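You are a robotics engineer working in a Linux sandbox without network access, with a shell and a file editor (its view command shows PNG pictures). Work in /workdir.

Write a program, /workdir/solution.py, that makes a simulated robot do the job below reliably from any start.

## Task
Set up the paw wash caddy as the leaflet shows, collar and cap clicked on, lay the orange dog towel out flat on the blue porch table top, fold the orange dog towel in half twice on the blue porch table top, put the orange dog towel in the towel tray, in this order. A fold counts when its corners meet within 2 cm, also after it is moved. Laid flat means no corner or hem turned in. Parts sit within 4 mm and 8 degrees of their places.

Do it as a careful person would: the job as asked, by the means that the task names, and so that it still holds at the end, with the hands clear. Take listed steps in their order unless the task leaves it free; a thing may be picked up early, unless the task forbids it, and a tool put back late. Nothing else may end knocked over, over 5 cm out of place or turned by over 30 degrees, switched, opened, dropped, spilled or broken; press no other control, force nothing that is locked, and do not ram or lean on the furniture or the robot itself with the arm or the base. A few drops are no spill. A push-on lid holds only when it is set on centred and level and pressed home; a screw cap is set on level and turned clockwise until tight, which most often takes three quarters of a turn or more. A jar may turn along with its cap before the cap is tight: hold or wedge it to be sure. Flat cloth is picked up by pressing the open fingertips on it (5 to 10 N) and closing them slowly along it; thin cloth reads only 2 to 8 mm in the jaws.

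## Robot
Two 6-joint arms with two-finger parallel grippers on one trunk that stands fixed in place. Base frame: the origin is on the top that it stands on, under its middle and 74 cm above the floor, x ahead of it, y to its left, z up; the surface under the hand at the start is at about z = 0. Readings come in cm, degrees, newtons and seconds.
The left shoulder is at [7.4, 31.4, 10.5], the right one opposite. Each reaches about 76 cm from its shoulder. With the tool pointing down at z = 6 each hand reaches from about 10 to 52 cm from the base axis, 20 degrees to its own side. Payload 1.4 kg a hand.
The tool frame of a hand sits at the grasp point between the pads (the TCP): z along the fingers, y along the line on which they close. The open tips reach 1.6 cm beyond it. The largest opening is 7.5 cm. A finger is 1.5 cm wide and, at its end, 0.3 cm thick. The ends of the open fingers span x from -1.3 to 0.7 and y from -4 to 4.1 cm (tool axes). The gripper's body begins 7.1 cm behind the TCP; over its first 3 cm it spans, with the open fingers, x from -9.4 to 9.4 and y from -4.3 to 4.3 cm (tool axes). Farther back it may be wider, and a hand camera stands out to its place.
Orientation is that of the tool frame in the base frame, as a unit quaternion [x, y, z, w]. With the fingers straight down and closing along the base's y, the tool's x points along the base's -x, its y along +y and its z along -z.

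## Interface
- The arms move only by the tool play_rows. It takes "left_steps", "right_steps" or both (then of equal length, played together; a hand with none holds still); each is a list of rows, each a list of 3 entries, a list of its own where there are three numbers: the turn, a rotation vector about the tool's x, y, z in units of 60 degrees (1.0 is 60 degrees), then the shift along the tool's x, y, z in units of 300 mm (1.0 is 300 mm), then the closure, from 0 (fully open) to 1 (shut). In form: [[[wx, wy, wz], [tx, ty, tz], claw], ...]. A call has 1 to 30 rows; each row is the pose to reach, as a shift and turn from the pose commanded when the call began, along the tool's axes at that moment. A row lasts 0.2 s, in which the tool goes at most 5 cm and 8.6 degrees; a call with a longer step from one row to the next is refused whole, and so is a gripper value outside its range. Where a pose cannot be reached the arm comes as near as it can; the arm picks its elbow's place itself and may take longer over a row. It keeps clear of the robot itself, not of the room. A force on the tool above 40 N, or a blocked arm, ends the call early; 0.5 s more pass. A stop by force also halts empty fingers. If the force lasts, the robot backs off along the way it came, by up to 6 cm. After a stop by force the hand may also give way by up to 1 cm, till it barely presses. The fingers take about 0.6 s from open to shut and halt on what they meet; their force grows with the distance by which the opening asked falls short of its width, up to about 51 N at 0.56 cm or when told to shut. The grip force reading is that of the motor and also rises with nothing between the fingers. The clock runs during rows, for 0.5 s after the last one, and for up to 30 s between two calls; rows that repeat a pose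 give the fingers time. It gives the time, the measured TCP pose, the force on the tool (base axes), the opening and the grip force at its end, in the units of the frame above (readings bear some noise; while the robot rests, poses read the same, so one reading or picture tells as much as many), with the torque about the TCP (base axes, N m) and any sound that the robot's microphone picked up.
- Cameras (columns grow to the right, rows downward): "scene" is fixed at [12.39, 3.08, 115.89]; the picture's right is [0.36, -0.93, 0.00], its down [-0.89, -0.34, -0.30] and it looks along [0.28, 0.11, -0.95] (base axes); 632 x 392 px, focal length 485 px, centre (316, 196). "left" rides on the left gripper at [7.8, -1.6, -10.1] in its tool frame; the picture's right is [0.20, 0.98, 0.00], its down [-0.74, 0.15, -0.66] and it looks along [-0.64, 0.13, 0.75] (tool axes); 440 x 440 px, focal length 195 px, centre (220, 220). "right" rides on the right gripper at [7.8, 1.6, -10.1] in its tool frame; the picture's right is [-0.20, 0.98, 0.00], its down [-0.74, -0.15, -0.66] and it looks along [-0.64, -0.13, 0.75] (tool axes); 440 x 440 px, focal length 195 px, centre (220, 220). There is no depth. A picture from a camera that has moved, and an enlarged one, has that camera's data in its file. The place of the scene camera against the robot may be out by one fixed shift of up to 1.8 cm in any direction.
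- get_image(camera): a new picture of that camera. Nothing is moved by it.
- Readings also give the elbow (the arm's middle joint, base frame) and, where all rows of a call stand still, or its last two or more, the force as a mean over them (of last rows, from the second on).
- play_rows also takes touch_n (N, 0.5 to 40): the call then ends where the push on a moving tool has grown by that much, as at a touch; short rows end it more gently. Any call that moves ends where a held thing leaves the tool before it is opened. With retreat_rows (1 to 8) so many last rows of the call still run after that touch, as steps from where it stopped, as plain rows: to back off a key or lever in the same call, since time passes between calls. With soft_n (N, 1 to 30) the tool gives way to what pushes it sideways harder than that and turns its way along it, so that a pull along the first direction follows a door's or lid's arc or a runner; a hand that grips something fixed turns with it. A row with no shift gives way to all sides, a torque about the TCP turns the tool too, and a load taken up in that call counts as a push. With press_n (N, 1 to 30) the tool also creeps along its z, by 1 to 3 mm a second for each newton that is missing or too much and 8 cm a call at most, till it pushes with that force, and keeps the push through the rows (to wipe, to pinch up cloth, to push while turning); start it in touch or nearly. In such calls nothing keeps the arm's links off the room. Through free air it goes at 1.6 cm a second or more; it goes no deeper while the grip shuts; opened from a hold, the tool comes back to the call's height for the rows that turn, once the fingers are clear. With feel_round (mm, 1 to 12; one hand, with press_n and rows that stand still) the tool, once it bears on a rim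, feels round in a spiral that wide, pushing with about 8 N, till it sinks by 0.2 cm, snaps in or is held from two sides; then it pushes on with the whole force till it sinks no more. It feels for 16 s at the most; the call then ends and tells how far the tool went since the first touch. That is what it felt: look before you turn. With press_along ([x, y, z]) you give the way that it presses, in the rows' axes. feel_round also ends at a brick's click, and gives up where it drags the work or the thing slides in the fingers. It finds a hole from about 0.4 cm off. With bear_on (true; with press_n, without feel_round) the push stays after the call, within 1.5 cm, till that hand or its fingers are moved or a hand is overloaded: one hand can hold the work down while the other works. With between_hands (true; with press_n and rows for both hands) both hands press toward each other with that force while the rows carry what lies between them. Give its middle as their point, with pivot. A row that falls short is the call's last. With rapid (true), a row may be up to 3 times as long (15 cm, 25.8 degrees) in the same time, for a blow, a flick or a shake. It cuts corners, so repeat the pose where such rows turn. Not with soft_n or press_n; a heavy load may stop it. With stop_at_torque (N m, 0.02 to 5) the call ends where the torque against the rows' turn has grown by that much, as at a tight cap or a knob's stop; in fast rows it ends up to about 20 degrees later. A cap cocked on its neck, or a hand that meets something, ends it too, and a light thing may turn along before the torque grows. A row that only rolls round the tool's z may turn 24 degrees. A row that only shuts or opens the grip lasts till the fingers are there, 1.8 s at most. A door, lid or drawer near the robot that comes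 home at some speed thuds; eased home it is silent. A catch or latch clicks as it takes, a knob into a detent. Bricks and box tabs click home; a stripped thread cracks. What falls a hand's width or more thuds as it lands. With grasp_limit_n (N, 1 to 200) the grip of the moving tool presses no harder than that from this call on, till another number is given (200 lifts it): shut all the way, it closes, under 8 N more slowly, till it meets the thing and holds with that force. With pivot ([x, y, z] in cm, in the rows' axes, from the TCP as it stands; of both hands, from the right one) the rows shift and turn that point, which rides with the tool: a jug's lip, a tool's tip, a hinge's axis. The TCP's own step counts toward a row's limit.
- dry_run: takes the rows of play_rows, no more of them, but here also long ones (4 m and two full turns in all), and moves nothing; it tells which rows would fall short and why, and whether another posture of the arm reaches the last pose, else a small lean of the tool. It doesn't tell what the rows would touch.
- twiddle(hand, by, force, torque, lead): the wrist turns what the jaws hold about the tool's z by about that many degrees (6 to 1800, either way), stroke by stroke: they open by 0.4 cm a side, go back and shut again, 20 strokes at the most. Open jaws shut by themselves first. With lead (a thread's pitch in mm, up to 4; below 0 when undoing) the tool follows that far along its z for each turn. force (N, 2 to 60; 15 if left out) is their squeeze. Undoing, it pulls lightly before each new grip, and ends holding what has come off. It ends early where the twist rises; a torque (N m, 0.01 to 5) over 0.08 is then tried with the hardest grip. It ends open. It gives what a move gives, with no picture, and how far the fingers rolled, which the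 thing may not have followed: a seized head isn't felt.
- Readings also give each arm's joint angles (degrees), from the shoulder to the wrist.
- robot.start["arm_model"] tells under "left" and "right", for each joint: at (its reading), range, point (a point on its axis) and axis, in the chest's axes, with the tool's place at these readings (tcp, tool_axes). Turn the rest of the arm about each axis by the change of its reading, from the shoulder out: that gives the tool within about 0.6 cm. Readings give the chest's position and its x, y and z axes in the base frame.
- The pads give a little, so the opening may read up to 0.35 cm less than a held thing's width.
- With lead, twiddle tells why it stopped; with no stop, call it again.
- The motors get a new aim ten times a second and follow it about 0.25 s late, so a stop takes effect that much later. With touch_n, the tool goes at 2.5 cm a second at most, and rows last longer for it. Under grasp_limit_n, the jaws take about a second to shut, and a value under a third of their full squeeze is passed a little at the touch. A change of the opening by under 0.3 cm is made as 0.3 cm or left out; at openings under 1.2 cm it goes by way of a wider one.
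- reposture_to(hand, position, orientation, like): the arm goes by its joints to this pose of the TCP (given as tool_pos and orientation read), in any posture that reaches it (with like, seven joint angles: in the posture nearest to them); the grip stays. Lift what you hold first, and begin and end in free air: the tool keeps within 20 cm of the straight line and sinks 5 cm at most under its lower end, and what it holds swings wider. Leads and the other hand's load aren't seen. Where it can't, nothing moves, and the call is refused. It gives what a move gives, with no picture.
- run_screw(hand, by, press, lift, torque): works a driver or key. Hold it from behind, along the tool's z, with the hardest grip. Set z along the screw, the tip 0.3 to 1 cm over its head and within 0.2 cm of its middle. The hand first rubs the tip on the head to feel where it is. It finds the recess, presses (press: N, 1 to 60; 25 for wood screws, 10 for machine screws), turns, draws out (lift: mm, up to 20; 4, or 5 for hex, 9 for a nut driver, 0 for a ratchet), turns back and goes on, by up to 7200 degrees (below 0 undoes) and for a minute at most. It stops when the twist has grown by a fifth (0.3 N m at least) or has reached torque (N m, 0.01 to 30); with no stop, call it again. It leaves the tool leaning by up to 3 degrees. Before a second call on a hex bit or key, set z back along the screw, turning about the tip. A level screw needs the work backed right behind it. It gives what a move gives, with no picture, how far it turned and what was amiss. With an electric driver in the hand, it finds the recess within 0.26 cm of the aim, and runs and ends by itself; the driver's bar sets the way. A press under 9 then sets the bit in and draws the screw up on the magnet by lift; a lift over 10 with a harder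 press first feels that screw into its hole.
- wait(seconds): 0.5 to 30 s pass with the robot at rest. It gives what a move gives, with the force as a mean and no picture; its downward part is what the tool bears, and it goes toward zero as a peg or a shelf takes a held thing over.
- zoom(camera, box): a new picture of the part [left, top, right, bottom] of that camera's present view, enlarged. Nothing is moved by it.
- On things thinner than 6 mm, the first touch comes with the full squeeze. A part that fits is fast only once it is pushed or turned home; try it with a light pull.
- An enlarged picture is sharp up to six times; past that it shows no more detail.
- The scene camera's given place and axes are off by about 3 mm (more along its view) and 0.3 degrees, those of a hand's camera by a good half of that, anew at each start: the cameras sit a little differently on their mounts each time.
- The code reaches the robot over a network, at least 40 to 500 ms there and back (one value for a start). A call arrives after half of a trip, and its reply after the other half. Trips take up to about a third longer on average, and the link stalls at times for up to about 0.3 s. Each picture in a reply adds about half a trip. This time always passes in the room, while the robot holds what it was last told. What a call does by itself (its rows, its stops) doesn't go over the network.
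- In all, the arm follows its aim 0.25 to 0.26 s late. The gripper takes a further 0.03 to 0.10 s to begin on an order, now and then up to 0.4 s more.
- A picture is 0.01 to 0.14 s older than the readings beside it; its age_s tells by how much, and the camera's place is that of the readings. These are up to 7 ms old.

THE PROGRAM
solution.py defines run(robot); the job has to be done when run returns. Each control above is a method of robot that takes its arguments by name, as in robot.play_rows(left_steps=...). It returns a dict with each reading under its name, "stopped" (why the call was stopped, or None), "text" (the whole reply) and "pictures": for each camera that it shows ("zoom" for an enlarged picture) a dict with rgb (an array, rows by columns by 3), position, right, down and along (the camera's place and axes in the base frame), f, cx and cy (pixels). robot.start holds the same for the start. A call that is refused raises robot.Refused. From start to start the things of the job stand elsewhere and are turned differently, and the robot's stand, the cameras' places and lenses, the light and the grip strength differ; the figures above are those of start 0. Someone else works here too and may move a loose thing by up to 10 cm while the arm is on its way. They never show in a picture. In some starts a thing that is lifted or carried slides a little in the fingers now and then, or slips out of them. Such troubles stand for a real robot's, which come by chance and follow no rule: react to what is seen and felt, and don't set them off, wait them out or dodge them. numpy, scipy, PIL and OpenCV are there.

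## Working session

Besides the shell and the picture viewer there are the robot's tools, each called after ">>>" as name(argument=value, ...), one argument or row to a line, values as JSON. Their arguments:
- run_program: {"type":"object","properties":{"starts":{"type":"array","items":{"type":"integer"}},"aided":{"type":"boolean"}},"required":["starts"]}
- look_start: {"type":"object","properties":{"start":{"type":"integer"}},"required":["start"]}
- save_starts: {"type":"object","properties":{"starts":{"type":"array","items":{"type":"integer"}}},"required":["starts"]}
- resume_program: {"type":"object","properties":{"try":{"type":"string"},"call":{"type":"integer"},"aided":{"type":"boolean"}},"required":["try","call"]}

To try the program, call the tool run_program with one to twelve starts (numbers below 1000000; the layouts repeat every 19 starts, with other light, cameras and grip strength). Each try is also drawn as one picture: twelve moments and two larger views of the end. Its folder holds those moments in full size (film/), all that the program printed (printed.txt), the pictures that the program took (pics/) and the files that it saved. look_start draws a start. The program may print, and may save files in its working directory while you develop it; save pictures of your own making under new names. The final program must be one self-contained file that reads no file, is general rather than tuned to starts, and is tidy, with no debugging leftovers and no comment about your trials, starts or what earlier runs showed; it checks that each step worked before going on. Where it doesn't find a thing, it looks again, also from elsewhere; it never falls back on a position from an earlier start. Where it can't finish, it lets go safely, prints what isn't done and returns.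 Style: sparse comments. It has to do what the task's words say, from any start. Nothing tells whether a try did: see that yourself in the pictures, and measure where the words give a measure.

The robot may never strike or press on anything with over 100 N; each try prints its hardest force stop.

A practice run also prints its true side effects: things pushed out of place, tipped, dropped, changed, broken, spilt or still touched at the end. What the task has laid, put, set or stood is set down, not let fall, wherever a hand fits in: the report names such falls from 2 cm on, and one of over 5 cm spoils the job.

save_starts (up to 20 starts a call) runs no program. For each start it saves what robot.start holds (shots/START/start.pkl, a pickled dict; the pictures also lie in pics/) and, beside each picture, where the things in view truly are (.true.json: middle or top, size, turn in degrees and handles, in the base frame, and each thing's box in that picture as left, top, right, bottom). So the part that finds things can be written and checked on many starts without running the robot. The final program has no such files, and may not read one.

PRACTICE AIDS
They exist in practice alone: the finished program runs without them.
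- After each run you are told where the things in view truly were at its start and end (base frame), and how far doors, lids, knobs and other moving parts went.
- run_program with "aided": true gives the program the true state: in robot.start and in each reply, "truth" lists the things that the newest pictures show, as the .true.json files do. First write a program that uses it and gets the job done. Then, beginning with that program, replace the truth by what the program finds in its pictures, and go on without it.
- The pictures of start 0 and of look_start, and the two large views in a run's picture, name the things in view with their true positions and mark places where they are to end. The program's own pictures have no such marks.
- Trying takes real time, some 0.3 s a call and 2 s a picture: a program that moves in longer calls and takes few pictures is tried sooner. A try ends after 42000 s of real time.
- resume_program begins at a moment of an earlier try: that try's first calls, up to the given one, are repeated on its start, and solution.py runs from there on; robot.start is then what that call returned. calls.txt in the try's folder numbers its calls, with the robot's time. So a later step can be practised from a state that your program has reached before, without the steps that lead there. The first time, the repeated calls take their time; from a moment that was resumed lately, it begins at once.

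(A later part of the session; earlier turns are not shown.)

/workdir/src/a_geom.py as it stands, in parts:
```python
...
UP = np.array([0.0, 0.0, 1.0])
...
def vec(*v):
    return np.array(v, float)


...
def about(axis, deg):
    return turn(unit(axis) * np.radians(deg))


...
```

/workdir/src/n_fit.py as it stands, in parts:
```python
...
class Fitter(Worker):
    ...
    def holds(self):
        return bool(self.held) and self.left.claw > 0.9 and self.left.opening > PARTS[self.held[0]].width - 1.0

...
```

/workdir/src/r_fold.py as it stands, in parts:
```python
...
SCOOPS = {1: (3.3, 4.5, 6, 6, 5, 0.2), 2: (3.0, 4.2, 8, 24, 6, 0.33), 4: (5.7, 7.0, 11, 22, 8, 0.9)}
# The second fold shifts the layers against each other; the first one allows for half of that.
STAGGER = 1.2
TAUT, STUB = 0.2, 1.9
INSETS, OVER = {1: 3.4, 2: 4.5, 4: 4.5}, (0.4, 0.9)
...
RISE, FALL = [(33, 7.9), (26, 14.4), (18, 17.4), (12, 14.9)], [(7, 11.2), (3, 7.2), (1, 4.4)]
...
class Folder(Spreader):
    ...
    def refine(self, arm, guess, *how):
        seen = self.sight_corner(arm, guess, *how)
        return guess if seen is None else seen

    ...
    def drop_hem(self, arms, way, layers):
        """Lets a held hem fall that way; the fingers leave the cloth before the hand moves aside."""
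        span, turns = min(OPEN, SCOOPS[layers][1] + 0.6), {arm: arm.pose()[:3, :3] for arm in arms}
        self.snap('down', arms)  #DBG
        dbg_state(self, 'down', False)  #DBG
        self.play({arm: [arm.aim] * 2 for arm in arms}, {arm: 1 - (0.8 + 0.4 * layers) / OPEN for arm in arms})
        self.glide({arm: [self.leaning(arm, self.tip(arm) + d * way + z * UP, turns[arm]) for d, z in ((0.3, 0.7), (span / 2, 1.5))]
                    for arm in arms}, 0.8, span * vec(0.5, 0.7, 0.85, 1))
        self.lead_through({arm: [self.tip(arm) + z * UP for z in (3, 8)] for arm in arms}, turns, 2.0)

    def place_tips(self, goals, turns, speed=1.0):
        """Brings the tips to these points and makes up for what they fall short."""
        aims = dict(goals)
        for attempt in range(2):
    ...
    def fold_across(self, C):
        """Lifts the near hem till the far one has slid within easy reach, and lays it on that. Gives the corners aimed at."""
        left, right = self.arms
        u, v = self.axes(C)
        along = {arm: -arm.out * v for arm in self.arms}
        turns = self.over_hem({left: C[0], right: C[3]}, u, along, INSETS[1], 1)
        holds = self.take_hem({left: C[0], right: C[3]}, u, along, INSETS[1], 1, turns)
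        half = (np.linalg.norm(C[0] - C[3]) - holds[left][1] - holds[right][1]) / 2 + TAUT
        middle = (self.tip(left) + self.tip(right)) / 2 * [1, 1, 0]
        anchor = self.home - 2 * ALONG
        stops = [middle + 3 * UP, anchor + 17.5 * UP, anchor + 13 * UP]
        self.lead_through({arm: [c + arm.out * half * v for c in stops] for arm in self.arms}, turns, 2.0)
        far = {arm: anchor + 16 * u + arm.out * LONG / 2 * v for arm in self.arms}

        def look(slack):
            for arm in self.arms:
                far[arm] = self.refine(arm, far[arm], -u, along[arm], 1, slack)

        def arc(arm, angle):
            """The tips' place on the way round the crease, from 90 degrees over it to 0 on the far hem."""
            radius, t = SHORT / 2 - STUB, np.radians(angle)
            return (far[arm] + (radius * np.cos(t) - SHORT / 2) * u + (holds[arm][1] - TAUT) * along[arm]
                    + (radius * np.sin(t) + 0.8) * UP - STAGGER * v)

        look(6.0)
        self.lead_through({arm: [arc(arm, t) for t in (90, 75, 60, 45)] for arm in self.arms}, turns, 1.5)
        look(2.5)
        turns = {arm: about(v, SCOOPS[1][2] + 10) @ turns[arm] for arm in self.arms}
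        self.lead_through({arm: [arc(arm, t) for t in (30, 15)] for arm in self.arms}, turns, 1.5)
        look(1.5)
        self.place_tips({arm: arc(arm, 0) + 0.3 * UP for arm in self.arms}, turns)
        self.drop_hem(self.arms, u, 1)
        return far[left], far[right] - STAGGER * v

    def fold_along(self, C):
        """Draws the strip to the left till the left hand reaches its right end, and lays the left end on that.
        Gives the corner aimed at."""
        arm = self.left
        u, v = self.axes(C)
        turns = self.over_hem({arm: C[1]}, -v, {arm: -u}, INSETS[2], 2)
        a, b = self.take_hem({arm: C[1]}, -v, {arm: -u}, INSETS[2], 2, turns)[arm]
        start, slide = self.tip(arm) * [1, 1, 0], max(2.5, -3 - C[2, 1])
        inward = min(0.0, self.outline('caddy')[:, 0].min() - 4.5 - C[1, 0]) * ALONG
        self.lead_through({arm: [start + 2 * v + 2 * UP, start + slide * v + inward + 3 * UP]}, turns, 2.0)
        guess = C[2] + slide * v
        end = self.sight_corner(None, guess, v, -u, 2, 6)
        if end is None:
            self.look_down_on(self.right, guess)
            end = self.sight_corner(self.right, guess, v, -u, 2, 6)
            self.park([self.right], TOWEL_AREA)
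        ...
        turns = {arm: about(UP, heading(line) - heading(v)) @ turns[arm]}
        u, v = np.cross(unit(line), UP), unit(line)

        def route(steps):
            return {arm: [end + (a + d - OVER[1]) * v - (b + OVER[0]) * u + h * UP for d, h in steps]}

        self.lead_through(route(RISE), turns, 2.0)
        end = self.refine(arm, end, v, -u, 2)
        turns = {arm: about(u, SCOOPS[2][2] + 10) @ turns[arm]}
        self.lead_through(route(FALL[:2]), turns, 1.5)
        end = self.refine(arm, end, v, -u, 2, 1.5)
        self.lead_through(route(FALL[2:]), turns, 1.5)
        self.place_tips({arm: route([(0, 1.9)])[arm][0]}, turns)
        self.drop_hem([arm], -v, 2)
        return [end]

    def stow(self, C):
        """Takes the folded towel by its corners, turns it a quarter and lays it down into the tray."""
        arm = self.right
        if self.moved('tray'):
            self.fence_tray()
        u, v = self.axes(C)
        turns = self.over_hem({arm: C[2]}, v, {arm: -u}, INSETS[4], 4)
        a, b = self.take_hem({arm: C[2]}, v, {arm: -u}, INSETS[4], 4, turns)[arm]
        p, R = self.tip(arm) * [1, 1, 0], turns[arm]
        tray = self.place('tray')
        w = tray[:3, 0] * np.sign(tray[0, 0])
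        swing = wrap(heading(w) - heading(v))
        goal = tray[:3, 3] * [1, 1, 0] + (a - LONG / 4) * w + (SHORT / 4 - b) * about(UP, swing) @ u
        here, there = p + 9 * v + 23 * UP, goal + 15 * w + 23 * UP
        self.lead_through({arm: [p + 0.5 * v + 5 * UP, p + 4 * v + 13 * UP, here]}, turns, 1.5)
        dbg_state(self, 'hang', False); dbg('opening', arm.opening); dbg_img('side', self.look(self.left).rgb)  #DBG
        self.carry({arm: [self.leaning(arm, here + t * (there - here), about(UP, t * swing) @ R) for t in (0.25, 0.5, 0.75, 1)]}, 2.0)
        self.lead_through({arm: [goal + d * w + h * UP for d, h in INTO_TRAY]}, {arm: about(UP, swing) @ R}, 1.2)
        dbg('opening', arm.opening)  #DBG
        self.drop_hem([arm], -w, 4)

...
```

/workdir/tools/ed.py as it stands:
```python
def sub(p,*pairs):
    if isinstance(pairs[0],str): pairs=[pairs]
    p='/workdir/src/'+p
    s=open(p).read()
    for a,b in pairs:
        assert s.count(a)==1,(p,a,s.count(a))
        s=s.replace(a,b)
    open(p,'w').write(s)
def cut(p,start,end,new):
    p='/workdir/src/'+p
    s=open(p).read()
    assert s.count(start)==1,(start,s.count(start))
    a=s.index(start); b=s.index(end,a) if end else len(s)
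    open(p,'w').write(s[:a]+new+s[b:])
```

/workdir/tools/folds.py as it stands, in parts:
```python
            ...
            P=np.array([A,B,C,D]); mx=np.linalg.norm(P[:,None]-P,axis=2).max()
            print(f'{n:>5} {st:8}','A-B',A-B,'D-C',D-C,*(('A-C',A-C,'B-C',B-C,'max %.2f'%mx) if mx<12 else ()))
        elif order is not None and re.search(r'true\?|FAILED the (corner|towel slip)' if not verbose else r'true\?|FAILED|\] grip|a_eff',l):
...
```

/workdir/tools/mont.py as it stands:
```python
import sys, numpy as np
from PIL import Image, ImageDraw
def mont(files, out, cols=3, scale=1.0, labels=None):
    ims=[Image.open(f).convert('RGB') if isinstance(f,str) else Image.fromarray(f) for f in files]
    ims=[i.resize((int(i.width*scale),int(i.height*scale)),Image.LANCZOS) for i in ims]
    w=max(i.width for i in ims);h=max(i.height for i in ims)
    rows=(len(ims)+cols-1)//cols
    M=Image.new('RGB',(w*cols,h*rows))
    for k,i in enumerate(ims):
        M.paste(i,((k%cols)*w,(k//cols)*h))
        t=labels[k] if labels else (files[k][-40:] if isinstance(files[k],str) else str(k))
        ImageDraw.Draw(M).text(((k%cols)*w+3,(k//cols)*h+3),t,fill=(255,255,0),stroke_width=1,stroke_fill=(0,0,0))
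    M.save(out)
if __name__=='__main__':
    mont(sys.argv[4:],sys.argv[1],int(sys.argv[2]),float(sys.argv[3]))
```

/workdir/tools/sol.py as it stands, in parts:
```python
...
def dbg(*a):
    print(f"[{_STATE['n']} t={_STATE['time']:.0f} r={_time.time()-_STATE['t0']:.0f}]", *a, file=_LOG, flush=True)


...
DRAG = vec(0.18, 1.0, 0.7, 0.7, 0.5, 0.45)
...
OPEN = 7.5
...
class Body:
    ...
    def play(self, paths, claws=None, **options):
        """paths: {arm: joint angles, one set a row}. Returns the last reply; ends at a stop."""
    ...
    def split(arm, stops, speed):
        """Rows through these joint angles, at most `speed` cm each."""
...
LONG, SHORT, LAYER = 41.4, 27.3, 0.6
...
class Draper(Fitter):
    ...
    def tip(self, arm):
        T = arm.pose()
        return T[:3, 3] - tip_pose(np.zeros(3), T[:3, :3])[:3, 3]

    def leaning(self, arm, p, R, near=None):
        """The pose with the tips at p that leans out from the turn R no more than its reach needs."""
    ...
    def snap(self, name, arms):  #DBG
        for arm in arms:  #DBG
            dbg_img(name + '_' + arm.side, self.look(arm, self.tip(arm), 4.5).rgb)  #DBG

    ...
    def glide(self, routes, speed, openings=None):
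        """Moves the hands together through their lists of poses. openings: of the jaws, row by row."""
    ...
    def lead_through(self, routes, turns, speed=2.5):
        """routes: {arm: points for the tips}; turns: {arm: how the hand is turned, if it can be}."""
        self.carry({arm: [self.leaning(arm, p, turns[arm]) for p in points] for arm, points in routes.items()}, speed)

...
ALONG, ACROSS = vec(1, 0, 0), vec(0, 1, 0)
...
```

View /workdir/v/a.png

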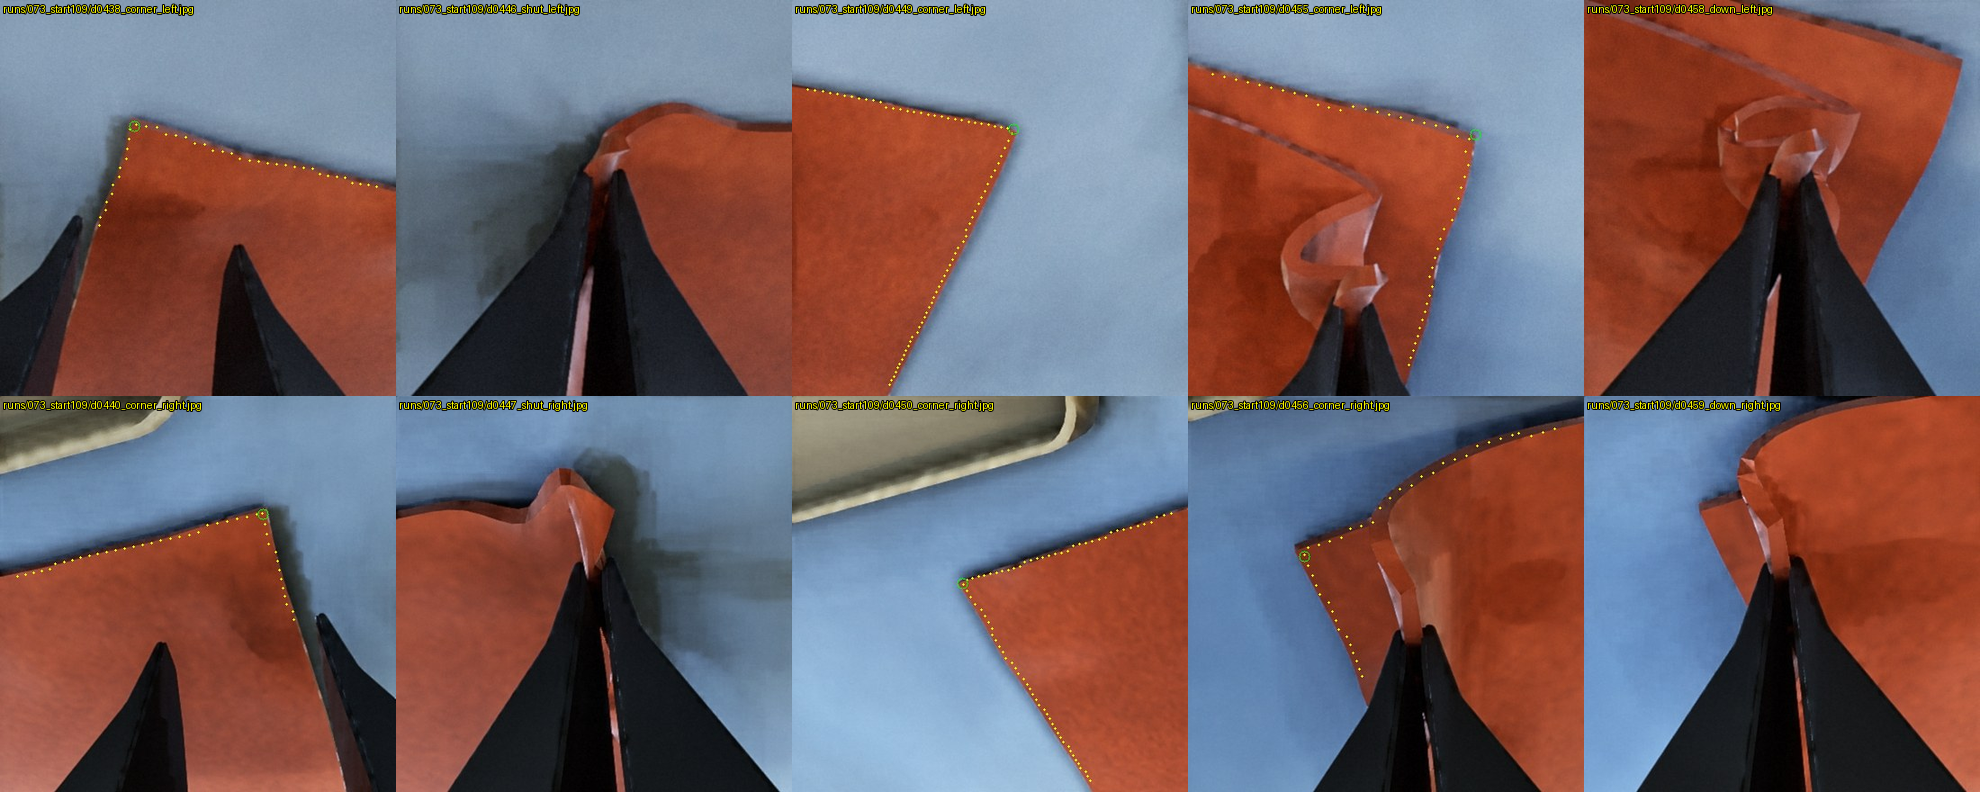

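```bash
cd /workdir; python3 tools/folds.py 062 | grep -v "true?" | cut -c1-130; grep -n "STAGGER =\|^TAUT\|INSET" runs/062_start109/solution.py | head
```

```text
== 062_start100
  423 half     A-B [-0.1 -0.3] D-C [ 0.0 -0.3]
  448 quarter  A-B [-0.6 -2.3] D-C [ 0.1 -0.3] A-C [-0.7 -1.2] B-C [-0.1  1.1] max 2.38
  459 hang     A-B [-0.5  0.0] D-C [ 1.4  1.7] A-C [ 0.8  2.1] B-C [ 1.3  2.1] max 2.47
  474 tray     A-B [-1.8  1.3] D-C [-1.3  0.7] A-C [-1.7  1.6] B-C [ 0.1  0.3] max 2.33
== 062_start101
  471 half     A-B [ 1.6 -0.2] D-C [ 1.8 -0.5]
         FAILED the corners of the first fold do not meet
  536 half     A-B [ 0.4 -0.7] D-C [-1.3 -0.5]
  561 quarter  A-B [-0.6 -2.3] D-C [-0.7 -0.5] A-C [-1.1 -1.5] B-C [-0.5  0.8] max 2.38
         FAILED the corners of the second fold do not meet
  658 half     A-B [-0.4 -0.8] D-C [-0.1 -0.9]
  683 quarter  A-B [-0.2 -1.9] D-C [ 0.1 -0.8] A-C [-0.4 -1.7] B-C [-0.2  0.2] max 1.91
  694 hang     A-B [ 0.5  0.2] D-C [ 1.0  0.6] A-C [ 0.4  1.0] B-C [-0.1  0.8] max 1.17
  709 tray     A-B [-1.9  1.6] D-C [-1.2 -1.0] A-C [-1.5  0.1] B-C [ 0.4 -1.5] max 2.48
== 062_start102
  424 half     A-B [ 0.3 -1.1] D-C [ 0.1 -0.5]
         FAILED the corners of the first fold do not meet
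  491 half     A-B [-0.5 -0.2] D-C [-0.2 -0.1]
  516 quarter  A-B [-0.4 -2.2] D-C [-0.1  0.1] A-C [-1.0 -0.9] B-C [-0.6  1.3] max 2.24
         FAILED the corners of the second fold do not meet
  690 half     A-B [-0.1 -0.7] D-C [-0.1  0.1]
  716 quarter  A-B [ 0.5 -1.5] D-C [-0.1  0.1] A-C [-0.4 -0.2] B-C [-0.9  1.3] max 1.58
  727 hang     A-B [ 1.0 -0.3] D-C [ 0.8  0.2] A-C [ 0.4  0.6] B-C [-0.6  0.9] max 1.57
  742 tray     A-B [-1.5  0.9] D-C [ 1.4 -4.1] A-C [ 1.0 -3.5] B-C [ 2.5 -4.4] max 5.06
== 062_start103
         FAILED the towel slipped out of the fingers
  487 half     A-B [-0.4 -0.7] D-C [ 0.0 -0.2]
  513 quarter  A-B [ 0.9 -1.5] D-C [ 0.0 -0.3] A-C [ 0.7 -0.6] B-C [-0.2  0.9] max 1.75
         FAILED the corners of the second fold do not meet
  666 half     A-B [ 0.6 -0.6] D-C [ 0.2 -0.6]
         FAILED the corners of the first fold do not meet
  729 half     A-B [ 0.5  0.2] D-C [-0.1 -0.8]
  755 quarter  A-B [ 0.3 -2.1] D-C [ 0.0 -0.7] A-C [-0.3 -2.0] B-C [-0.6  0.1] max 2.12
         FAILED the corners of the second fold do not meet
  877 half     A-B [ 0.8 -0.9] D-C [ 0.3 -0.6]
         FAILED the corners of the first fold do not meet
  972 half     A-B [-1.1 -0.6] D-C [-0.4 -0.8]
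  997 quarter  A-B [-1.1 -3.7] D-C [-0.1 -0.8] A-C [-1.1 -3.8] B-C [ 0.0 -0.1] max 3.96
         FAILED the corners of the second fold do not meet
 1333 half     A-B [-0.2 -0.5] D-C [-0.6 -0.7]
 1358 quarter  A-B [-0.8 -2.3] D-C [-0.4 -0.5] A-C [-1.2 -1.5] B-C [-0.4  0.8] max 2.44
 1369 hang     A-B [ 0.2 -0.1] D-C [-0.5 -0.3] A-C [-1.3 -0.3] B-C [-1.5 -0.2] max 1.51
 1384 tray     A-B [-2.4  2.0] D-C [-0.6  0.8] A-C [-1.1  1.8] B-C [ 1.3 -0.2] max 3.12
== 062_start104
== 062_start105
  722 half     A-B [ 2.4 -0.9] D-C [ 0.5 -0.7]
         FAILED the corners of the first fold do not meet
  964 half     A-B [-0.5 -0.7] D-C [-0.3 -0.5]
         FAILED the corners of the first fold do not meet
         FAILED the towel slipped out of the fingers
 1346 half     A-B [-0.7 -0.6] D-C [-0.1 -0.7]
         FAILED the corners of the first fold do not meet
== 062_start106
== 062_start107
  559 half     A-B [ 0.1 -0.8] D-C [ 0.0 -0.3]
         FAILED the corners of the first fold do not meet
  668 half     A-B [ 1.4 -0.9] D-C [ 0.9 -0.2]
         FAILED the corners of the first fold do not meet
  733 half     A-B [ 0.4 -1.1] D-C [-0.2 -0.4]
         FAILED the corners of the first fold do not meet
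  823 half     A-B [ 2.0 -1.0] D-C [-0.1 -0.7]
         FAILED the corners of the first fold do not meet
         FAILED the towel slipped out of the fingers
         FAILED the towel slipped out of the fingers
 1083 half     A-B [-0.1 -0.8] D-C [-0.2 -0.6]
 1108 quarter  A-B [ 0.0 -2.0] D-C [ 0.0 -0.6] A-C [-0.9 -2.0] B-C [-0.9  0.0] max 2.19
 1119 hang     A-B [ 0.5  0.4] D-C [ 2.1  2.1] A-C [ 0.9  2.0] B-C [ 0.4  1.6] max 2.97
 1134 tray     A-B [-2.0  1.4] D-C [-0.8 -1.1] A-C [-1.5  0.2] B-C [ 0.5 -1.2] max 2.44
== 062_start108
         FAILED the towel slipped out of the fingers
  668 half     A-B [-0.2 -0.6] D-C [ 0.1 -0.8]
         FAILED the corners of the first fold do not meet
         FAILED the towel slipped out of the fingers
  882 half     A-B [-0.6 -0.9] D-C [-0.2 -0.5]
         FAILED the corners of the first fold do not meet
 1098 half     A-B [ 1.8 -1.1] D-C [ 0.1 -0.7]
 1123 quarter  A-B [ 1.6 -1.0] D-C [ 0.3 -0.7] A-C [ 1.3 -0.9] B-C [-0.3  0.1] max 1.89
         FAILED the corners of the second fold do not meet
== 062_start109
  464 half     A-B [ 0.3 -1.1] D-C [-0.3 -0.6]
  490 quarter  A-B [ 1.1 -1.0] D-C [-0.3 -0.7] A-C [ 0.7 -0.7] B-C [-0.4  0.3] max 1.49
  501 hang     A-B [ 1.9 -0.1] D-C [ 0.7  0.7] A-C [ 1.4  0.0] B-C [-0.5  0.1] max 1.90
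  516 tray     A-B [-0.2 -0.4] D-C [-1.7  0.8] A-C [-1.1 -0.8] B-C [-0.9 -0.4] max 1.88
== 062_start110
== 062_start111
2394:STAGGER = 0.7
2395:TAUT = 0.2
2396:INSET, OVER = 4.5, (0.4, 0.9)
2523:        turns = self.over_hem({arm: C[1]}, -v, {arm: -u}, INSET, 2)
2524:        a, b = self.take_hem({arm: C[1]}, -v, {arm: -u}, INSET, 2, turns)[arm]
```

```bash
cd /workdir; cat > /tmp/t20.py <<'E'
import sys,re,glob,ast,numpy as np
np.set_printoptions(suppress=True,precision=1,floatmode='fixed',linewidth=220,sign=' ')
for R in sorted(sum([glob.glob(f'/workdir/runs/{p}*') for p in sys.argv[1:]],[])):
    order=None; row={}
    for l in open(R+'/log.txt'):
        m=re.search(r'TOWEL (\w+) (\[\[.*\]\])',l)
        g=re.search(r'\] grip ([\d.]+)$',l)
        if g and 'half' in row and 'grip' not in row: row['grip']=g.group(1)
        g=re.search(r'a_eff ([\d.]+) b ([\d.]+) ([\d.]+)',l)
        if g: row['a']='aeff %.1f op %s'%(float(g.group(1)),g.group(3))
        if m:
            c=np.array(ast.literal_eval(m.group(2))); st=m.group(1)
            if st=='flat':
                mid=c.mean(0); order=[int(np.argmax((c-mid)[:,:2]@d)) for d in ([-1,1],[1,1],[1,-1],[-1,-1])]; row={}
                continue
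            if order is None: continue
            A,B,C,D=c[order]
            if st=='half': row={'n':l[1:].split()[0]}
            if st=='again': row={k:v for k,v in row.items() if k in('n','half')}
            if 'n' in row and st not in row: row[st]=A-B
            if st=='quarter': print(R[-8:],row['n'],*[f'{k} {row.get(k)}' for k in ('half','grip','shut','drag','a','down','quarter')],'| tot %.1f'%(-row['half'][1]-row['quarter'][1]))
E
python3 /tmp/t20.py 062 05
```

```text
start100 423 half [-0.1 -0.3  1.5] grip 0.46 shut [-0.4  0.2  2.7] drag [ 0.2 -1.2  1.4] a aeff 4.1 op 0.44 down [ 0.8 -1.3  0.0] quarter [-0.6 -2.3 -0.5] | tot 2.6
start101 536 half [ 0.4 -0.7  1.0] grip 0.51 shut [ 0.9 -0.6  1.9] drag [ 0.8 -1.4  1.8] a aeff 3.2 op 0.46 down [ 1.6 -1.7 -0.5] quarter [-0.6 -2.3 -0.8] | tot 3.0
start101 658 half [-0.4 -0.8  1.8] grip 0.53 shut [ 1.4 -0.3  1.6] drag [ 1.2 -0.7  1.1] a aeff 2.8 op 0.48 down [ 1.3 -0.7  0.2] quarter [-0.2 -1.9 -1.3] | tot 2.7
start102 491 half [-0.5 -0.2  0.7] grip 0.48 shut [-0.7 -0.2  0.7] drag [ 0.3 -2.2  2.1] a aeff 3.4 op 0.45 down [-0.2  0.2  1.6] quarter [-0.4 -2.2  0.1] | tot 2.4
start102 690 half [-0.1 -0.7  1.8] grip 0.55 shut [ 1.4 -1.3  0.9] drag [ 0.7 -0.3  0.4] a aeff 2.4 op 0.47 down [ 0.7 -0.7  0.2] quarter [ 0.5 -1.5 -0.7] | tot 2.2
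start103 487 half [-0.4 -0.7  2.0] grip 0.43 shut [ 1.5 -0.5  1.4] drag [ 1.5 -0.2  0.2] a aeff 2.3 op 0.43 down [ 1.9 -1.2 -0.4] quarter [ 0.9 -1.5 -0.2] | tot 2.2
start103 729 half [ 0.5  0.2  0.9] grip 0.49 shut [ 0.4  0.4  1.2] drag [ 0.8 -0.8  1.2] a aeff 3.1 op 0.49 down [ 1.1 -1.3  0.2] quarter [ 0.3 -2.1 -1.5] | tot 1.9
start103 972 half [-1.1 -0.6  1.5] grip 0.56 shut [ 0.4 -0.3  1.0] drag [ 0.1 -0.1  1.0] a aeff 2.6 op 0.49 down [ 0.2 -0.5  0.6] quarter [-1.1 -3.7 -1.6] | tot 4.3
start103 1333 half [-0.2 -0.5  1.5] grip 0.53 shut [ 1.1 -0.5  0.6] drag [ 0.7 -1.2  0.8] a aeff 3.4 op 0.49 down [ 1.0 -1.3 -0.8] quarter [-0.8 -2.3 -0.6] | tot 2.8
start107 1083 half [-0.1 -0.8  2.2] grip 0.61 shut [ 1.5 -0.5  1.3] drag [ 1.7 -1.0  0.9] a aeff 3.4 op 0.56 down [ 1.7 -1.2  0.7] quarter [ 0.0 -2.0 -1.6] | tot 2.8
start108 1098 half [ 1.8 -1.1 -0.2] grip 0.43 shut [ 1.7  0.7  0.1] drag [ 1.9  0.3  0.3] a aeff 2.0 op 0.43 down [ 2.1 -0.6  0.0] quarter [ 1.6 -1.0 -0.4] | tot 2.1
start109 464 half [ 0.3 -1.1  0.5] grip 0.47 shut [ 1.5 -0.4  0.4] drag [ 1.4  0.1 -0.4] a aeff 2.5 op 0.45 down [ 2.4 -1.2 -0.7] quarter [ 1.1 -1.0 -0.3] | tot 2.1
```

```bash
cd /workdir
python3 - <<'E'
import sys; sys.path.insert(0,'tools')
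from ed import *
sub('r_fold.py',
("STAGGER = 1.2\n","STAGGER, SKEW = 0.7, (0.9, -0.2)\nBACK, END_Y, TRAY_TILT = 45, 6, 15\n"),
("""            radius, t = SHORT / 2 - STUB, np.radians(angle)
            return (far[arm] + (radius * np.cos(t) - SHORT / 2) * u + (holds[arm][1] - TAUT) * along[arm]
                    + (radius * np.sin(t) + 0.8) * UP - STAGGER * v)
""","""            over, t = SKEW[arm is right], np.radians(angle)
            radius = (SHORT + over) / 2 - STUB
            return (far[arm] + (radius * np.cos(t) - (SHORT - over) / 2) * u + (holds[arm][1] - TAUT) * along[arm]
                    + (radius * np.sin(t) + 0.8) * UP - STAGGER * (1 + np.cos(t)) / 2 * v)
"""),
("max(2.5, -3 - C[2, 1])","max(2.5, END_Y - C[2, 1])"),
("""        turns = {arm: about(u, SCOOPS[2][2] + 10) @ turns[arm]}
        self.lead_through(route(FALL[:2]), turns, 1.5)
""","""        turns = {arm: about(u, SCOOPS[2][2] + BACK) @ turns[arm]}
        self.lead_through(route(RISE[-1:] + FALL[:2]), turns, 1.5)
"""),
("here, there = p + 9 * v + 23 * UP,","here, there = p - 6 * v + 23 * UP,"),
("[p + 0.5 * v + 5 * UP, p + 4 * v + 13 * UP, here]","[p + 5 * UP, p + 13 * UP, here]"),
("{arm: about(UP, swing) @ R}, 1.2)","{arm: about(UP, swing) @ about(u, TRAY_TILT) @ R}, 1.2)"),
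("""        self.play({arm: [arm.aim] * 2 for arm in arms}, {arm: 1 - (0.8 + 0.4 * layers) / OPEN for arm in arms})
        self.glide({arm: [self.leaning(arm, self.tip(arm) + d * way + z * UP, turns[arm]) for d, z in ((0.3, 0.7), (span / 2, 1.5))]
                    for arm in arms}, 0.8, span * vec(0.5, 0.7, 0.85, 1))
""","""        self.play({arm: [arm.aim] * 2 for arm in arms}, {arm: 1 - (0.8 + 0.4 * layers) / OPEN for arm in arms})
        dbg('release tilt', *[np.degrees(np.arcsin(-R[:, 2] @ way)) for R in turns.values()])  #DBG
        if min(-R[:, 2] @ way for R in turns.values()) > 0.4:
            self.lead_through({arm: [self.tip(arm) + d * way + z * UP for d, z in ((1.5, 0.3), (span, 1.0))] for arm in arms}, turns, 1.0)
        else:
            self.glide({arm: [self.leaning(arm, self.tip(arm) + d * way + z * UP, turns[arm]) for d, z in ((0.3, 0.7), (span / 2, 1.5))]
                        for arm in arms}, 0.8, span * vec(0.5, 0.7, 0.85, 1))
"""))
E
cat > /tmp/mk.sh <<'E'
cd /workdir; cat /tmp/lib.py /tmp/main.py > /tmp/exp.py; python3 tools/build.py /tmp/exp.py
E
sh /tmp/mk.sh; printf 'peek=1\n' > /tmp/queue.txt; sed -n 1,60p src/a_geom.py | grep -n "def about" -A6; grep -n "def square_to" -A4 src/*.py; grep -n "def hand_pose" -A12 src/*.py; grep -n "def choose_place" -A14 src/*.py
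```

```text
2819 lines
31:def about(axis, deg):
32-    return turn(unit(axis) * np.radians(deg))
33-
34-
35-def turn_of(R):
36-    return Rotation.from_matrix(R).as_rotvec()
37-
src/g_towel.py:4:def square_to(v):
src/g_towel.py-5-    """The level direction a quarter turn to the left of v."""
src/g_towel.py-6-    return np.cross(UP, v)
src/g_towel.py-7-
src/g_towel.py-8-
src/a_geom.py:87:def hand_pose(p, yaw, pitch, roll=0.0):
src/a_geom.py-88-    """Fingers down, leaning by pitch toward the heading yaw, then rolled about themselves."""
src/a_geom.py-89-    y, t, r = np.radians([yaw, pitch, roll])
src/a_geom.py-90-    return frame(p, turn([0, 0, y]) @ turn([0, -t, 0]) @ np.diag([-1.0, 1, -1]) @ turn([0, 0, r]))
src/a_geom.py-91-
src/a_geom.py-92-
src/a_geom.py-93-def tip_pose(p, R):
src/a_geom.py-94-    """The hand's pose, turned by R, that has its fingertips over p and their lowest corners at its height."""
src/a_geom.py-95-    return frame(p - R @ vec(-0.3, 0, 1.6) + 0.8 * abs(R[2, 0]) * UP, R)
src/a_geom.py-96-
src/a_geom.py-97-
src/a_geom.py-98-class View:
src/a_geom.py-99-    """A picture with its camera; T maps camera axes (right, down, along) to the room."""
src/q_spread.py:10:    def choose_place(self):
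src/q_spread.py-11-        """The middle of the flat towel's near hem: by the table's edge, between the caddy and the tray."""
src/q_spread.py-12-        self.park(self.arms, TOWEL_AREA)
src/q_spread.py-13-        X = grid((8, 34), (-20, 20), 0.25).reshape(161, -1, 3)
src/q_spread.py-14-        t = sample(tints(self.look().rgb), self.cameras['scene'].at(self.survey.scene()).project(X)) - self.tables['scene']
src/q_spread.py-15-        on_top = np.median(t[..., 1] - t[..., 0], 0) > -0.2
src/q_spread.py-16-        self.edge = X[0, np.argmax(ndimage.minimum_filter1d(on_top, 9, origin=-4)), 0]
src/q_spread.py-17-        between = (self.outline('caddy')[:, 1].min() + self.outline('tray')[:, 1].max()) / 2
src/q_spread.py-18-        self.home = vec(np.clip(self.edge + 2.5, 20.5, 26), between, 0)
src/q_spread.py-19-        dbg('edge', self.edge, self.home)  #DBG
src/q_spread.py-20-        self.posts['towel'] = (37, 0, 32, 5.5)
src/q_spread.py-21-
src/q_spread.py-22-    def lay_route(self, outward, margin, half):
src/q_spread.py-23-        """Where the middle between the hands passes: first where the towel is pulled taut, then down to the top."""
src/q_spread.py-24-        if outward:
```

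```bash
cd /workdir; sed -i 's/for R in turns.values()) > 0.4:/for R in turns.values()) > 0.55:/' src/r_fold.py; sh /tmp/mk.sh
```

```text
2819 lines
```

>>> resume_program(
  try="062_start109",
  call=431,
  aided=true,
)

```text
start 109: the program ran to its end; ended at 795 s after 69 calls; force stops 0; side effects: none; picture: runs/074_start109/film.png
truly, at the start (base frame, cm): paw washer middle [35.6, 12.6, 4.1], turned 131.0 degrees; paw soap middle [24.9, 20.2, 5.0], turned 24.0 degrees; paw balm stick middle [31.7, 34.7, 3.8], turned 56.0 degrees; mud brush middle [27.9, 42.5, 3.5], turned 9.0 degrees; bristle liner middle [31.2, 25.2, 4.5], turned -180.0 degrees; splash collar middle [38.6, 48.0, 1.4], turned 14.0 degrees; balm cap middle [36.8, 21.0, 1.1], turned -3.0 degrees; orange dog towel middle [40.8, -1.5, 2.4], its own corners [[45.6, -3.1, 0.3], [50.4, 7.3, 0.3], [44.4, 0.3, 6.7], [34.9, -17.8, 2.0]], 24% lying open; blue porch table top top [57.5, 0.0, 0.0], turned -180.0 degrees; tray top [40.0, -35.0, 0.4], turned -90.0 degrees; towel tray middle [40.0, -35.0, 1.5], turned -90.0 degrees; paw wash caddy middle [50.0, 29.5, 1.5], turned -90.0 degrees
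truly, at the end (base frame, cm): paw washer middle [53.4, 32.8, 4.6], turned 156.0 degrees; paw soap middle [54.5, 25.2, 5.5], turned 16.0 degrees; paw balm stick middle [46.2, 25.1, 4.3], turned 41.0 degrees; mud brush middle [45.6, 32.6, 4.0], turned -27.0 degrees; bristle liner middle [53.4, 32.8, 5.4], turned 176.0 degrees; splash collar middle [53.4, 32.8, 8.9], turned 29.0 degrees; balm cap middle [46.2, 25.1, 7.5], turned 7.0 degrees; orange dog towel middle [31.1, 12.7, 1.3], its own corners [[37.9, 1.4, 1.5], [34.8, 3.8, 3.3], [37.9, 3.7, 0.3], [40.2, 4.2, 0.3]], 29% lying open; blue porch table top top [57.5, 0.0, 0.0], turned -180.0 degrees; tray top [40.0, -35.0, 0.4], turned -90.0 degrees; paw wash caddy middle [50.3, 29.5, 1.5], turned -89.0 degrees; leaflet middle [72.4, 17.7, 13.3], turned -80.0 degrees; towel tray middle [40.0, -35.0, 1.5], turned -90.0 degrees
```

```bash
cd /workdir; cat > tools/f.sh <<'E'
#!/bin/bash
# f.sh N [pic-regex] [cols] [scale]: fold states of the last N runs + montage
cd /workdir; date; F=""
for R in $(ls runs | tail -$1); do grep -hE "PARAMS" runs/$R/log.txt | sed 's/^\[[^]]*\] *//'; python3 tools/folds.py $R v; grep -hE "Error|Failed|release tilt" runs/$R/log.txt | sed 's/^\[[^]]*\] *//' | cut -c1-150 | tr '\n' ';'; echo; F="$F $(ls runs/$R/d*.jpg | grep -E "${2:-shut|down|towel_|side}")"; done
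python3 tools/mont.py v/a.png ${3:-6} ${4:-0.6} $F
E
chmod +x tools/f.sh; python3 - <<'E'
s=open('/workdir/tools/folds.py').read()
s=s.replace("print(f'{n:>5} {st:8}','A-B',A-B,'D-C',D-C,*(('A-C',A-C,'B-C',B-C,'max %.2f'%mx) if mx<12 else ()))",
"if st=='tray': A,B,C,D=[np.array([-p[1],p[0]]) for p in (A,B,C,D)]\n            print(f'{n:>5} {st:8}','A-B',A-B,'D-C',D-C,*(('A-C',A-C,'B-C',B-C,'max %.2f'%mx) if mx<12 else ()),'z',c[order][:,2])")
open('/workdir/tools/folds.py','w').write(s)
E
tools/f.sh 1
```

```text
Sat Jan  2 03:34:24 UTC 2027
PARAMS {'peek': 1}
== 074_start109
         grip 0.45 0.25
  447 shut     A-B [-24.4   0.6] D-C [-25.4   0.1] z [ 0.7  0.3  0.3  1.2]
  459 down     A-B [-1.0 -1.6] D-C [-3.0  0.0] z [ 2.2  0.3  0.5  2.4]
  466 half     A-B [ 3.8 -1.4] D-C [ 2.2  0.4] z [ 0.7  0.5  0.3  0.3]
         true? 2 [ 4.12 -1.41] [4.52 1.39] beyond 4.73 ledge 0.75
         grip 0.55
  475 shut     A-B [ 3.1  1.2] D-C [ 2.3  0.5] z [ 0.3  0.1  0.3  0.3]
  477 drag     A-B [ 4.0 -0.5] D-C [ 2.2  0.5] z [ 2.7  1.4  0.3  0.3]
         a 2.77 a_eff 4.41 b 4.82 0.5
  484 down     A-B [ 4.2 -0.8] D-C [ 2.2  0.5] A-C [ 0.0  3.4] B-C [-4.2  4.2] max 7.39 z [ 4.2  3.5  0.3  0.3]
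  491 quarter  A-B [ 3.1 -2.4] D-C [ 2.3  0.5] A-C [ 0.0 -2.3] B-C [-3.1  0.1] max 5.41 z [ 1.5  3.3  0.3  0.3]
release tilt 9.338887717345942 9.306707130254376;release tilt 25.476998631016013;    raise Failed('the corner of the towel is not where it was');<run_path>.Failed: the corner of the towel is not where it was;
```

View /workdir/v/a.png

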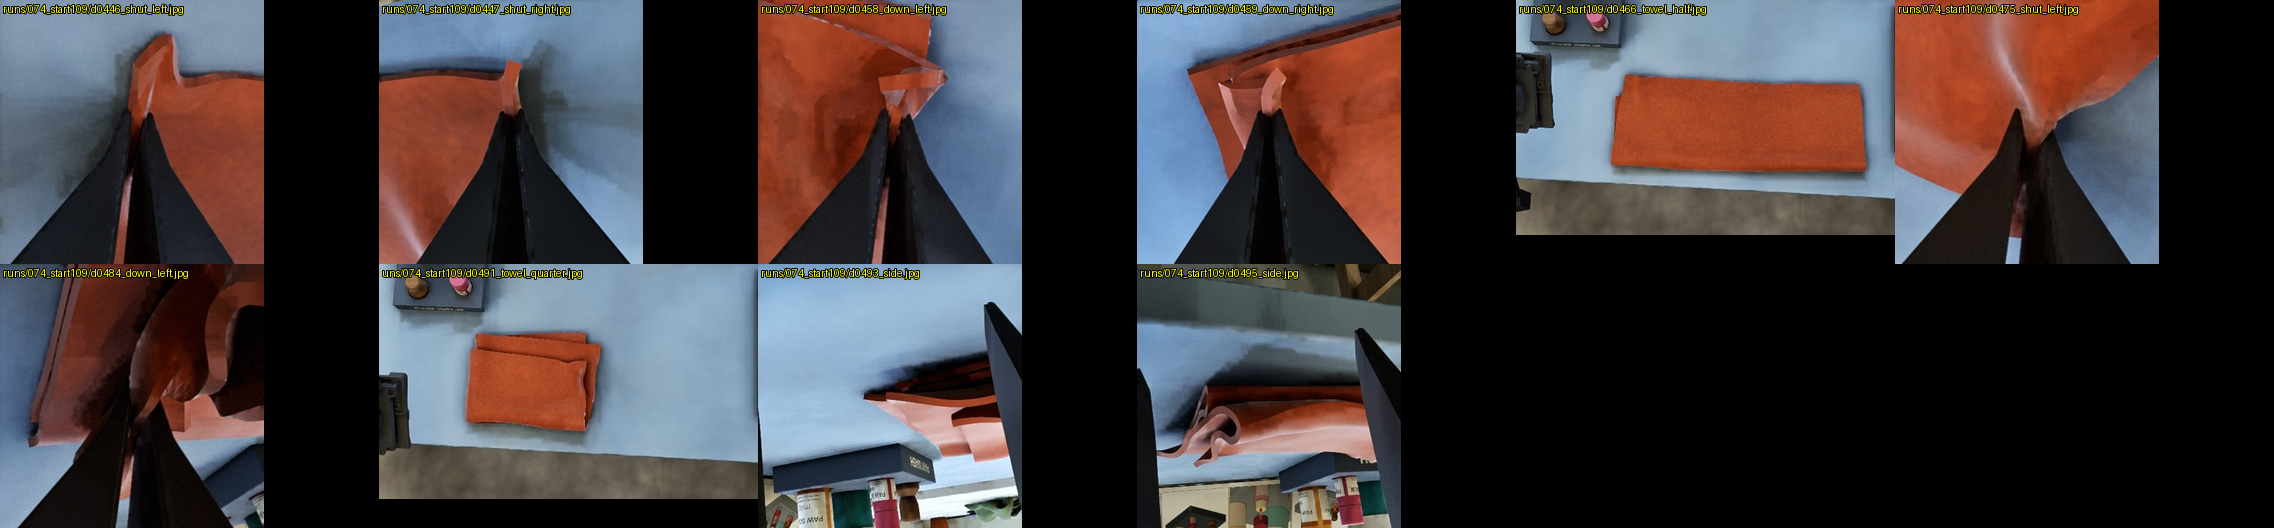

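```bash
cd /workdir; grep -E "corner (left|right)" runs/074_start109/log.txt | head -8 | sed 's/^\[[^]]*\] *//'; python3 - <<'E'
import sys; sys.path.insert(0,'tools')
from ed import *
cut('r_fold.py',"        anchor = self.home - 2 * ALONG\n","        self.drop_hem(self.arms, u, 1)\n",
'''        anchor = self.home - DRAG[0] * ALONG
        self.lead_through({arm: [c + arm.out * half * v for c in (middle + 3 * UP, anchor + DRAG[1] * UP)] for arm in self.arms}, turns, 2.0)
        far = {arm: anchor + 19 * u + arm.out * LONG / 2 * v for arm in self.arms}

        def look(slack):
            for arm in self.arms:
                far[arm] = self.refine(arm, far[arm], -u, along[arm], 1, slack)

        def route(steps):
            return {arm: [far[arm] + (SKEW[arm is right] - STUB - d) * u + (holds[arm][1] - TAUT) * along[arm]
                          + (h + SKEW[arm is right] * d / 24) * UP - STAGGER * (1 - d / 24) * v for d, h in steps]
                    for arm in self.arms}

        look(6.0)
        self.lead_through(route(ACROSS[:2]), turns, 1.5)
        look(2.5)
        turns = {arm: about(v, SCOOPS[1][2] + 10) @ turns[arm] for arm in self.arms}
        self.lead_through(route(ACROSS[2:-1]), turns, 1.5)
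        look(1.5)
        self.snap('mid', self.arms)  #DBG
        self.place_tips({arm: p[0] for arm, p in route(ACROSS[-1:]).items()}, turns)
''')
sub('r_fold.py',("BACK, END_Y","DRAG, ACROSS = (6, 11.5), [(11.5, 11.8), (7, 8.8), (4, 5.8), (2, 3.8), (0, 1.1)]\nBACK, END_Y"))
E
sh /tmp/mk.sh; printf "upto='half'\nupto='half',scoop1=(3.1,4.3,8,8,6,0.2)\n" > /tmp/queue.txt
```

```text
corner left [27.59 19.52] [-0.47  0.05] tip [28.13 16.38  2.04]
corner right [ 25.76 -21.91] [-0.69 -0.32] tip [ 26.53 -18.8    2.08]
corner left [37.4  18.82] [-3.07  2.44] tip [21.36 16.18 12.66]
corner right [ 36.08 -22.56] [-0.22  2.61] tip [ 20.32 -18.78  12.9 ]
corner left [34.33 21.26] [0.08 0.53] tip [29.53 17.8   9.1 ]
corner right [ 35.86 -19.95] [-1.55  0.26] tip [ 30.45 -17.08   9.  ]
corner left [34.41 21.79] [-0.16  0.14] tip [33.11 18.21  3.84]
corner right [ 34.31 -19.69] [-0.12  0.09] tip [ 32.31 -17.2    3.76]
2818 lines
```

>>> resume_program(
  try="062_start109",
  call=431,
  aided=true,
)

```text
start 109: the program ran to its end; ended at 686 s after 0 calls; force stops 0; side effects: none; picture: runs/075_start109/film.png
truly, at the start (base frame, cm): paw washer middle [35.6, 12.6, 4.1], turned 131.0 degrees; paw soap middle [24.9, 20.2, 5.0], turned 24.0 degrees; paw balm stick middle [31.7, 34.7, 3.8], turned 56.0 degrees; mud brush middle [27.9, 42.5, 3.5], turned 9.0 degrees; bristle liner middle [31.2, 25.2, 4.5], turned -180.0 degrees; splash collar middle [38.6, 48.0, 1.4], turned 14.0 degrees; balm cap middle [36.8, 21.0, 1.1], turned -3.0 degrees; orange dog towel middle [40.8, -1.5, 2.4], its own corners [[45.6, -3.1, 0.3], [50.4, 7.3, 0.3], [44.4, 0.3, 6.7], [34.9, -17.8, 2.0]], 24% lying open; blue porch table top top [57.5, 0.0, 0.0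], turned -180.0 degrees; tray top [40.0, -35.0, 0.4], turned -90.0 degrees; towel tray middle [40.0, -35.0, 1.5], turned -90.0 degrees; paw wash caddy middle [50.0, 29.5, 1.5], turned -90.0 degrees
truly, at the end (base frame, cm): paw washer middle [53.4, 32.8, 4.6], turned 156.0 degrees; paw soap middle [54.5, 25.2, 5.5], turned 16.0 degrees; paw balm stick middle [46.2, 25.1, 4.3], turned 41.0 degrees; mud brush middle [45.6, 32.6, 4.0], turned -27.0 degrees; bristle liner middle [53.4, 32.8, 5.4], turned 176.0 degrees; splash collar middle [53.4, 32.8, 8.9], turned 29.0 degrees; balm cap middle [46.2, 25.1, 7.5], turned 7.0 degrees; orange dog towel middle [39.0, -1.6, 0.3], its own corners [[27.2, 19.4, 0.5], [53.2, 17.9, 0.3], [52.8, -21.8, 0.3], [25.5, -22.1, 0.3]], 98% lying open; blue porch table top top [57.5, 0.0, 0.0], turned -180.0 degrees; tray top [40.0, -35.0, 0.4], turned -90.0 degrees; towel tray middle [40.0, -35.0, 1.5], turned -90.0 degrees; paw wash caddy middle [50.3, 29.5, 1.5], turned -89.0 degrees
```

>>> resume_program(
  try="062_start109",
  call=431,
  aided=true,
)

```text
start 109: the program ran to its end; ended at 686 s after 0 calls; force stops 0; side effects: none; picture: runs/076_start109/film.png
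truly, at the start (base frame, cm): paw washer middle [35.6, 12.6, 4.1], turned 131.0 degrees; paw soap middle [24.9, 20.2, 5.0], turned 24.0 degrees; paw balm stick middle [31.7, 34.7, 3.8], turned 56.0 degrees; mud brush middle [27.9, 42.5, 3.5], turned 9.0 degrees; bristle liner middle [31.2, 25.2, 4.5], turned -180.0 degrees; splash collar middle [38.6, 48.0, 1.4], turned 14.0 degrees; balm cap middle [36.8, 21.0, 1.1], turned -3.0 degrees; orange dog towel middle [40.8, -1.5, 2.4], its own corners [[45.6, -3.1, 0.3], [50.4, 7.3, 0.3], [44.4, 0.3, 6.7], [34.9, -17.8, 2.0]], 24% lying open; blue porch table top top [57.5, 0.0, 0.0], turned -180.0 degrees; tray top [40.0, -35.0, 0.4], turned -90.0 degrees; towel tray middle [40.0, -35.0, 1.5], turned -90.0 degrees; paw wash caddy middle [50.0, 29.5, 1.5], turned -90.0 degrees
truly, at the end (base frame, cm): paw washer middle [53.4, 32.8, 4.6], turned 156.0 degrees; paw soap middle [54.5, 25.2, 5.5], turned 16.0 degrees; paw balm stick middle [46.2, 25.1, 4.3], turned 41.0 degrees; mud brush middle [45.6, 32.6, 4.0], turned -27.0 degrees; bristle liner middle [53.4, 32.8, 5.4], turned 176.0 degrees; splash collar middle [53.4, 32.8, 8.9], turned 29.0 degrees; balm cap middle [46.2, 25.1, 7.5], turned 7.0 degrees; orange dog towel middle [39.0, -1.6, 0.3], its own corners [[27.2, 19.4, 0.5], [53.2, 17.9, 0.3], [52.8, -21.8, 0.3], [25.5, -22.1, 0.3]], 98% lying open; blue porch table top top [57.5, 0.0, 0.0], turned -180.0 degrees; tray top [40.0, -35.0, 0.4], turned -90.0 degrees; towel tray middle [40.0, -35.0, 1.5], turned -90.0 degrees; paw wash caddy middle [50.3, 29.5, 1.5], turned -89.0 degrees
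```

```bash
cd /workdir; tools/f.sh 2 'shut|mid|down|towel_' 7 0.6; for r in 075 076; do grep -E "corner (left|right)" runs/${r}_start109/log.txt | head -8 | sed 's/^\[[^]]*\] *//'; done
```

```text
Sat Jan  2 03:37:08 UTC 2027
PARAMS {'upto': 'half'}
== 075_start109
ValueError: operands could not be broadcast together with shapes (24,) (6,) ;
PARAMS {'upto': 'half', 'scoop1': (3.1, 4.3, 8, 8, 6, 0.2)}
== 076_start109
ValueError: operands could not be broadcast together with shapes (24,) (6,) ;ls: cannot access 'runs/075_start109/d*.jpg': No such file or directory
ls: cannot access 'runs/076_start109/d*.jpg': No such file or directory
Traceback (most recent call last):
  File "/workdir/tools/mont.py", line 15, in <module>
    mont(sys.argv[4:],sys.argv[1],int(sys.argv[2]),float(sys.argv[3]))
    ~~~~^^^^^^^^^^^^^^^^^^^^^^^^^^^^^^^^^^^^^^^^^^^^^^^^^^^^^^^^^^^^^^
  File "/workdir/tools/mont.py", line 6, in mont
    w=max(i.width for i in ims);h=max(i.height for i in ims)
ValueError: max() iterable argument is empty
```

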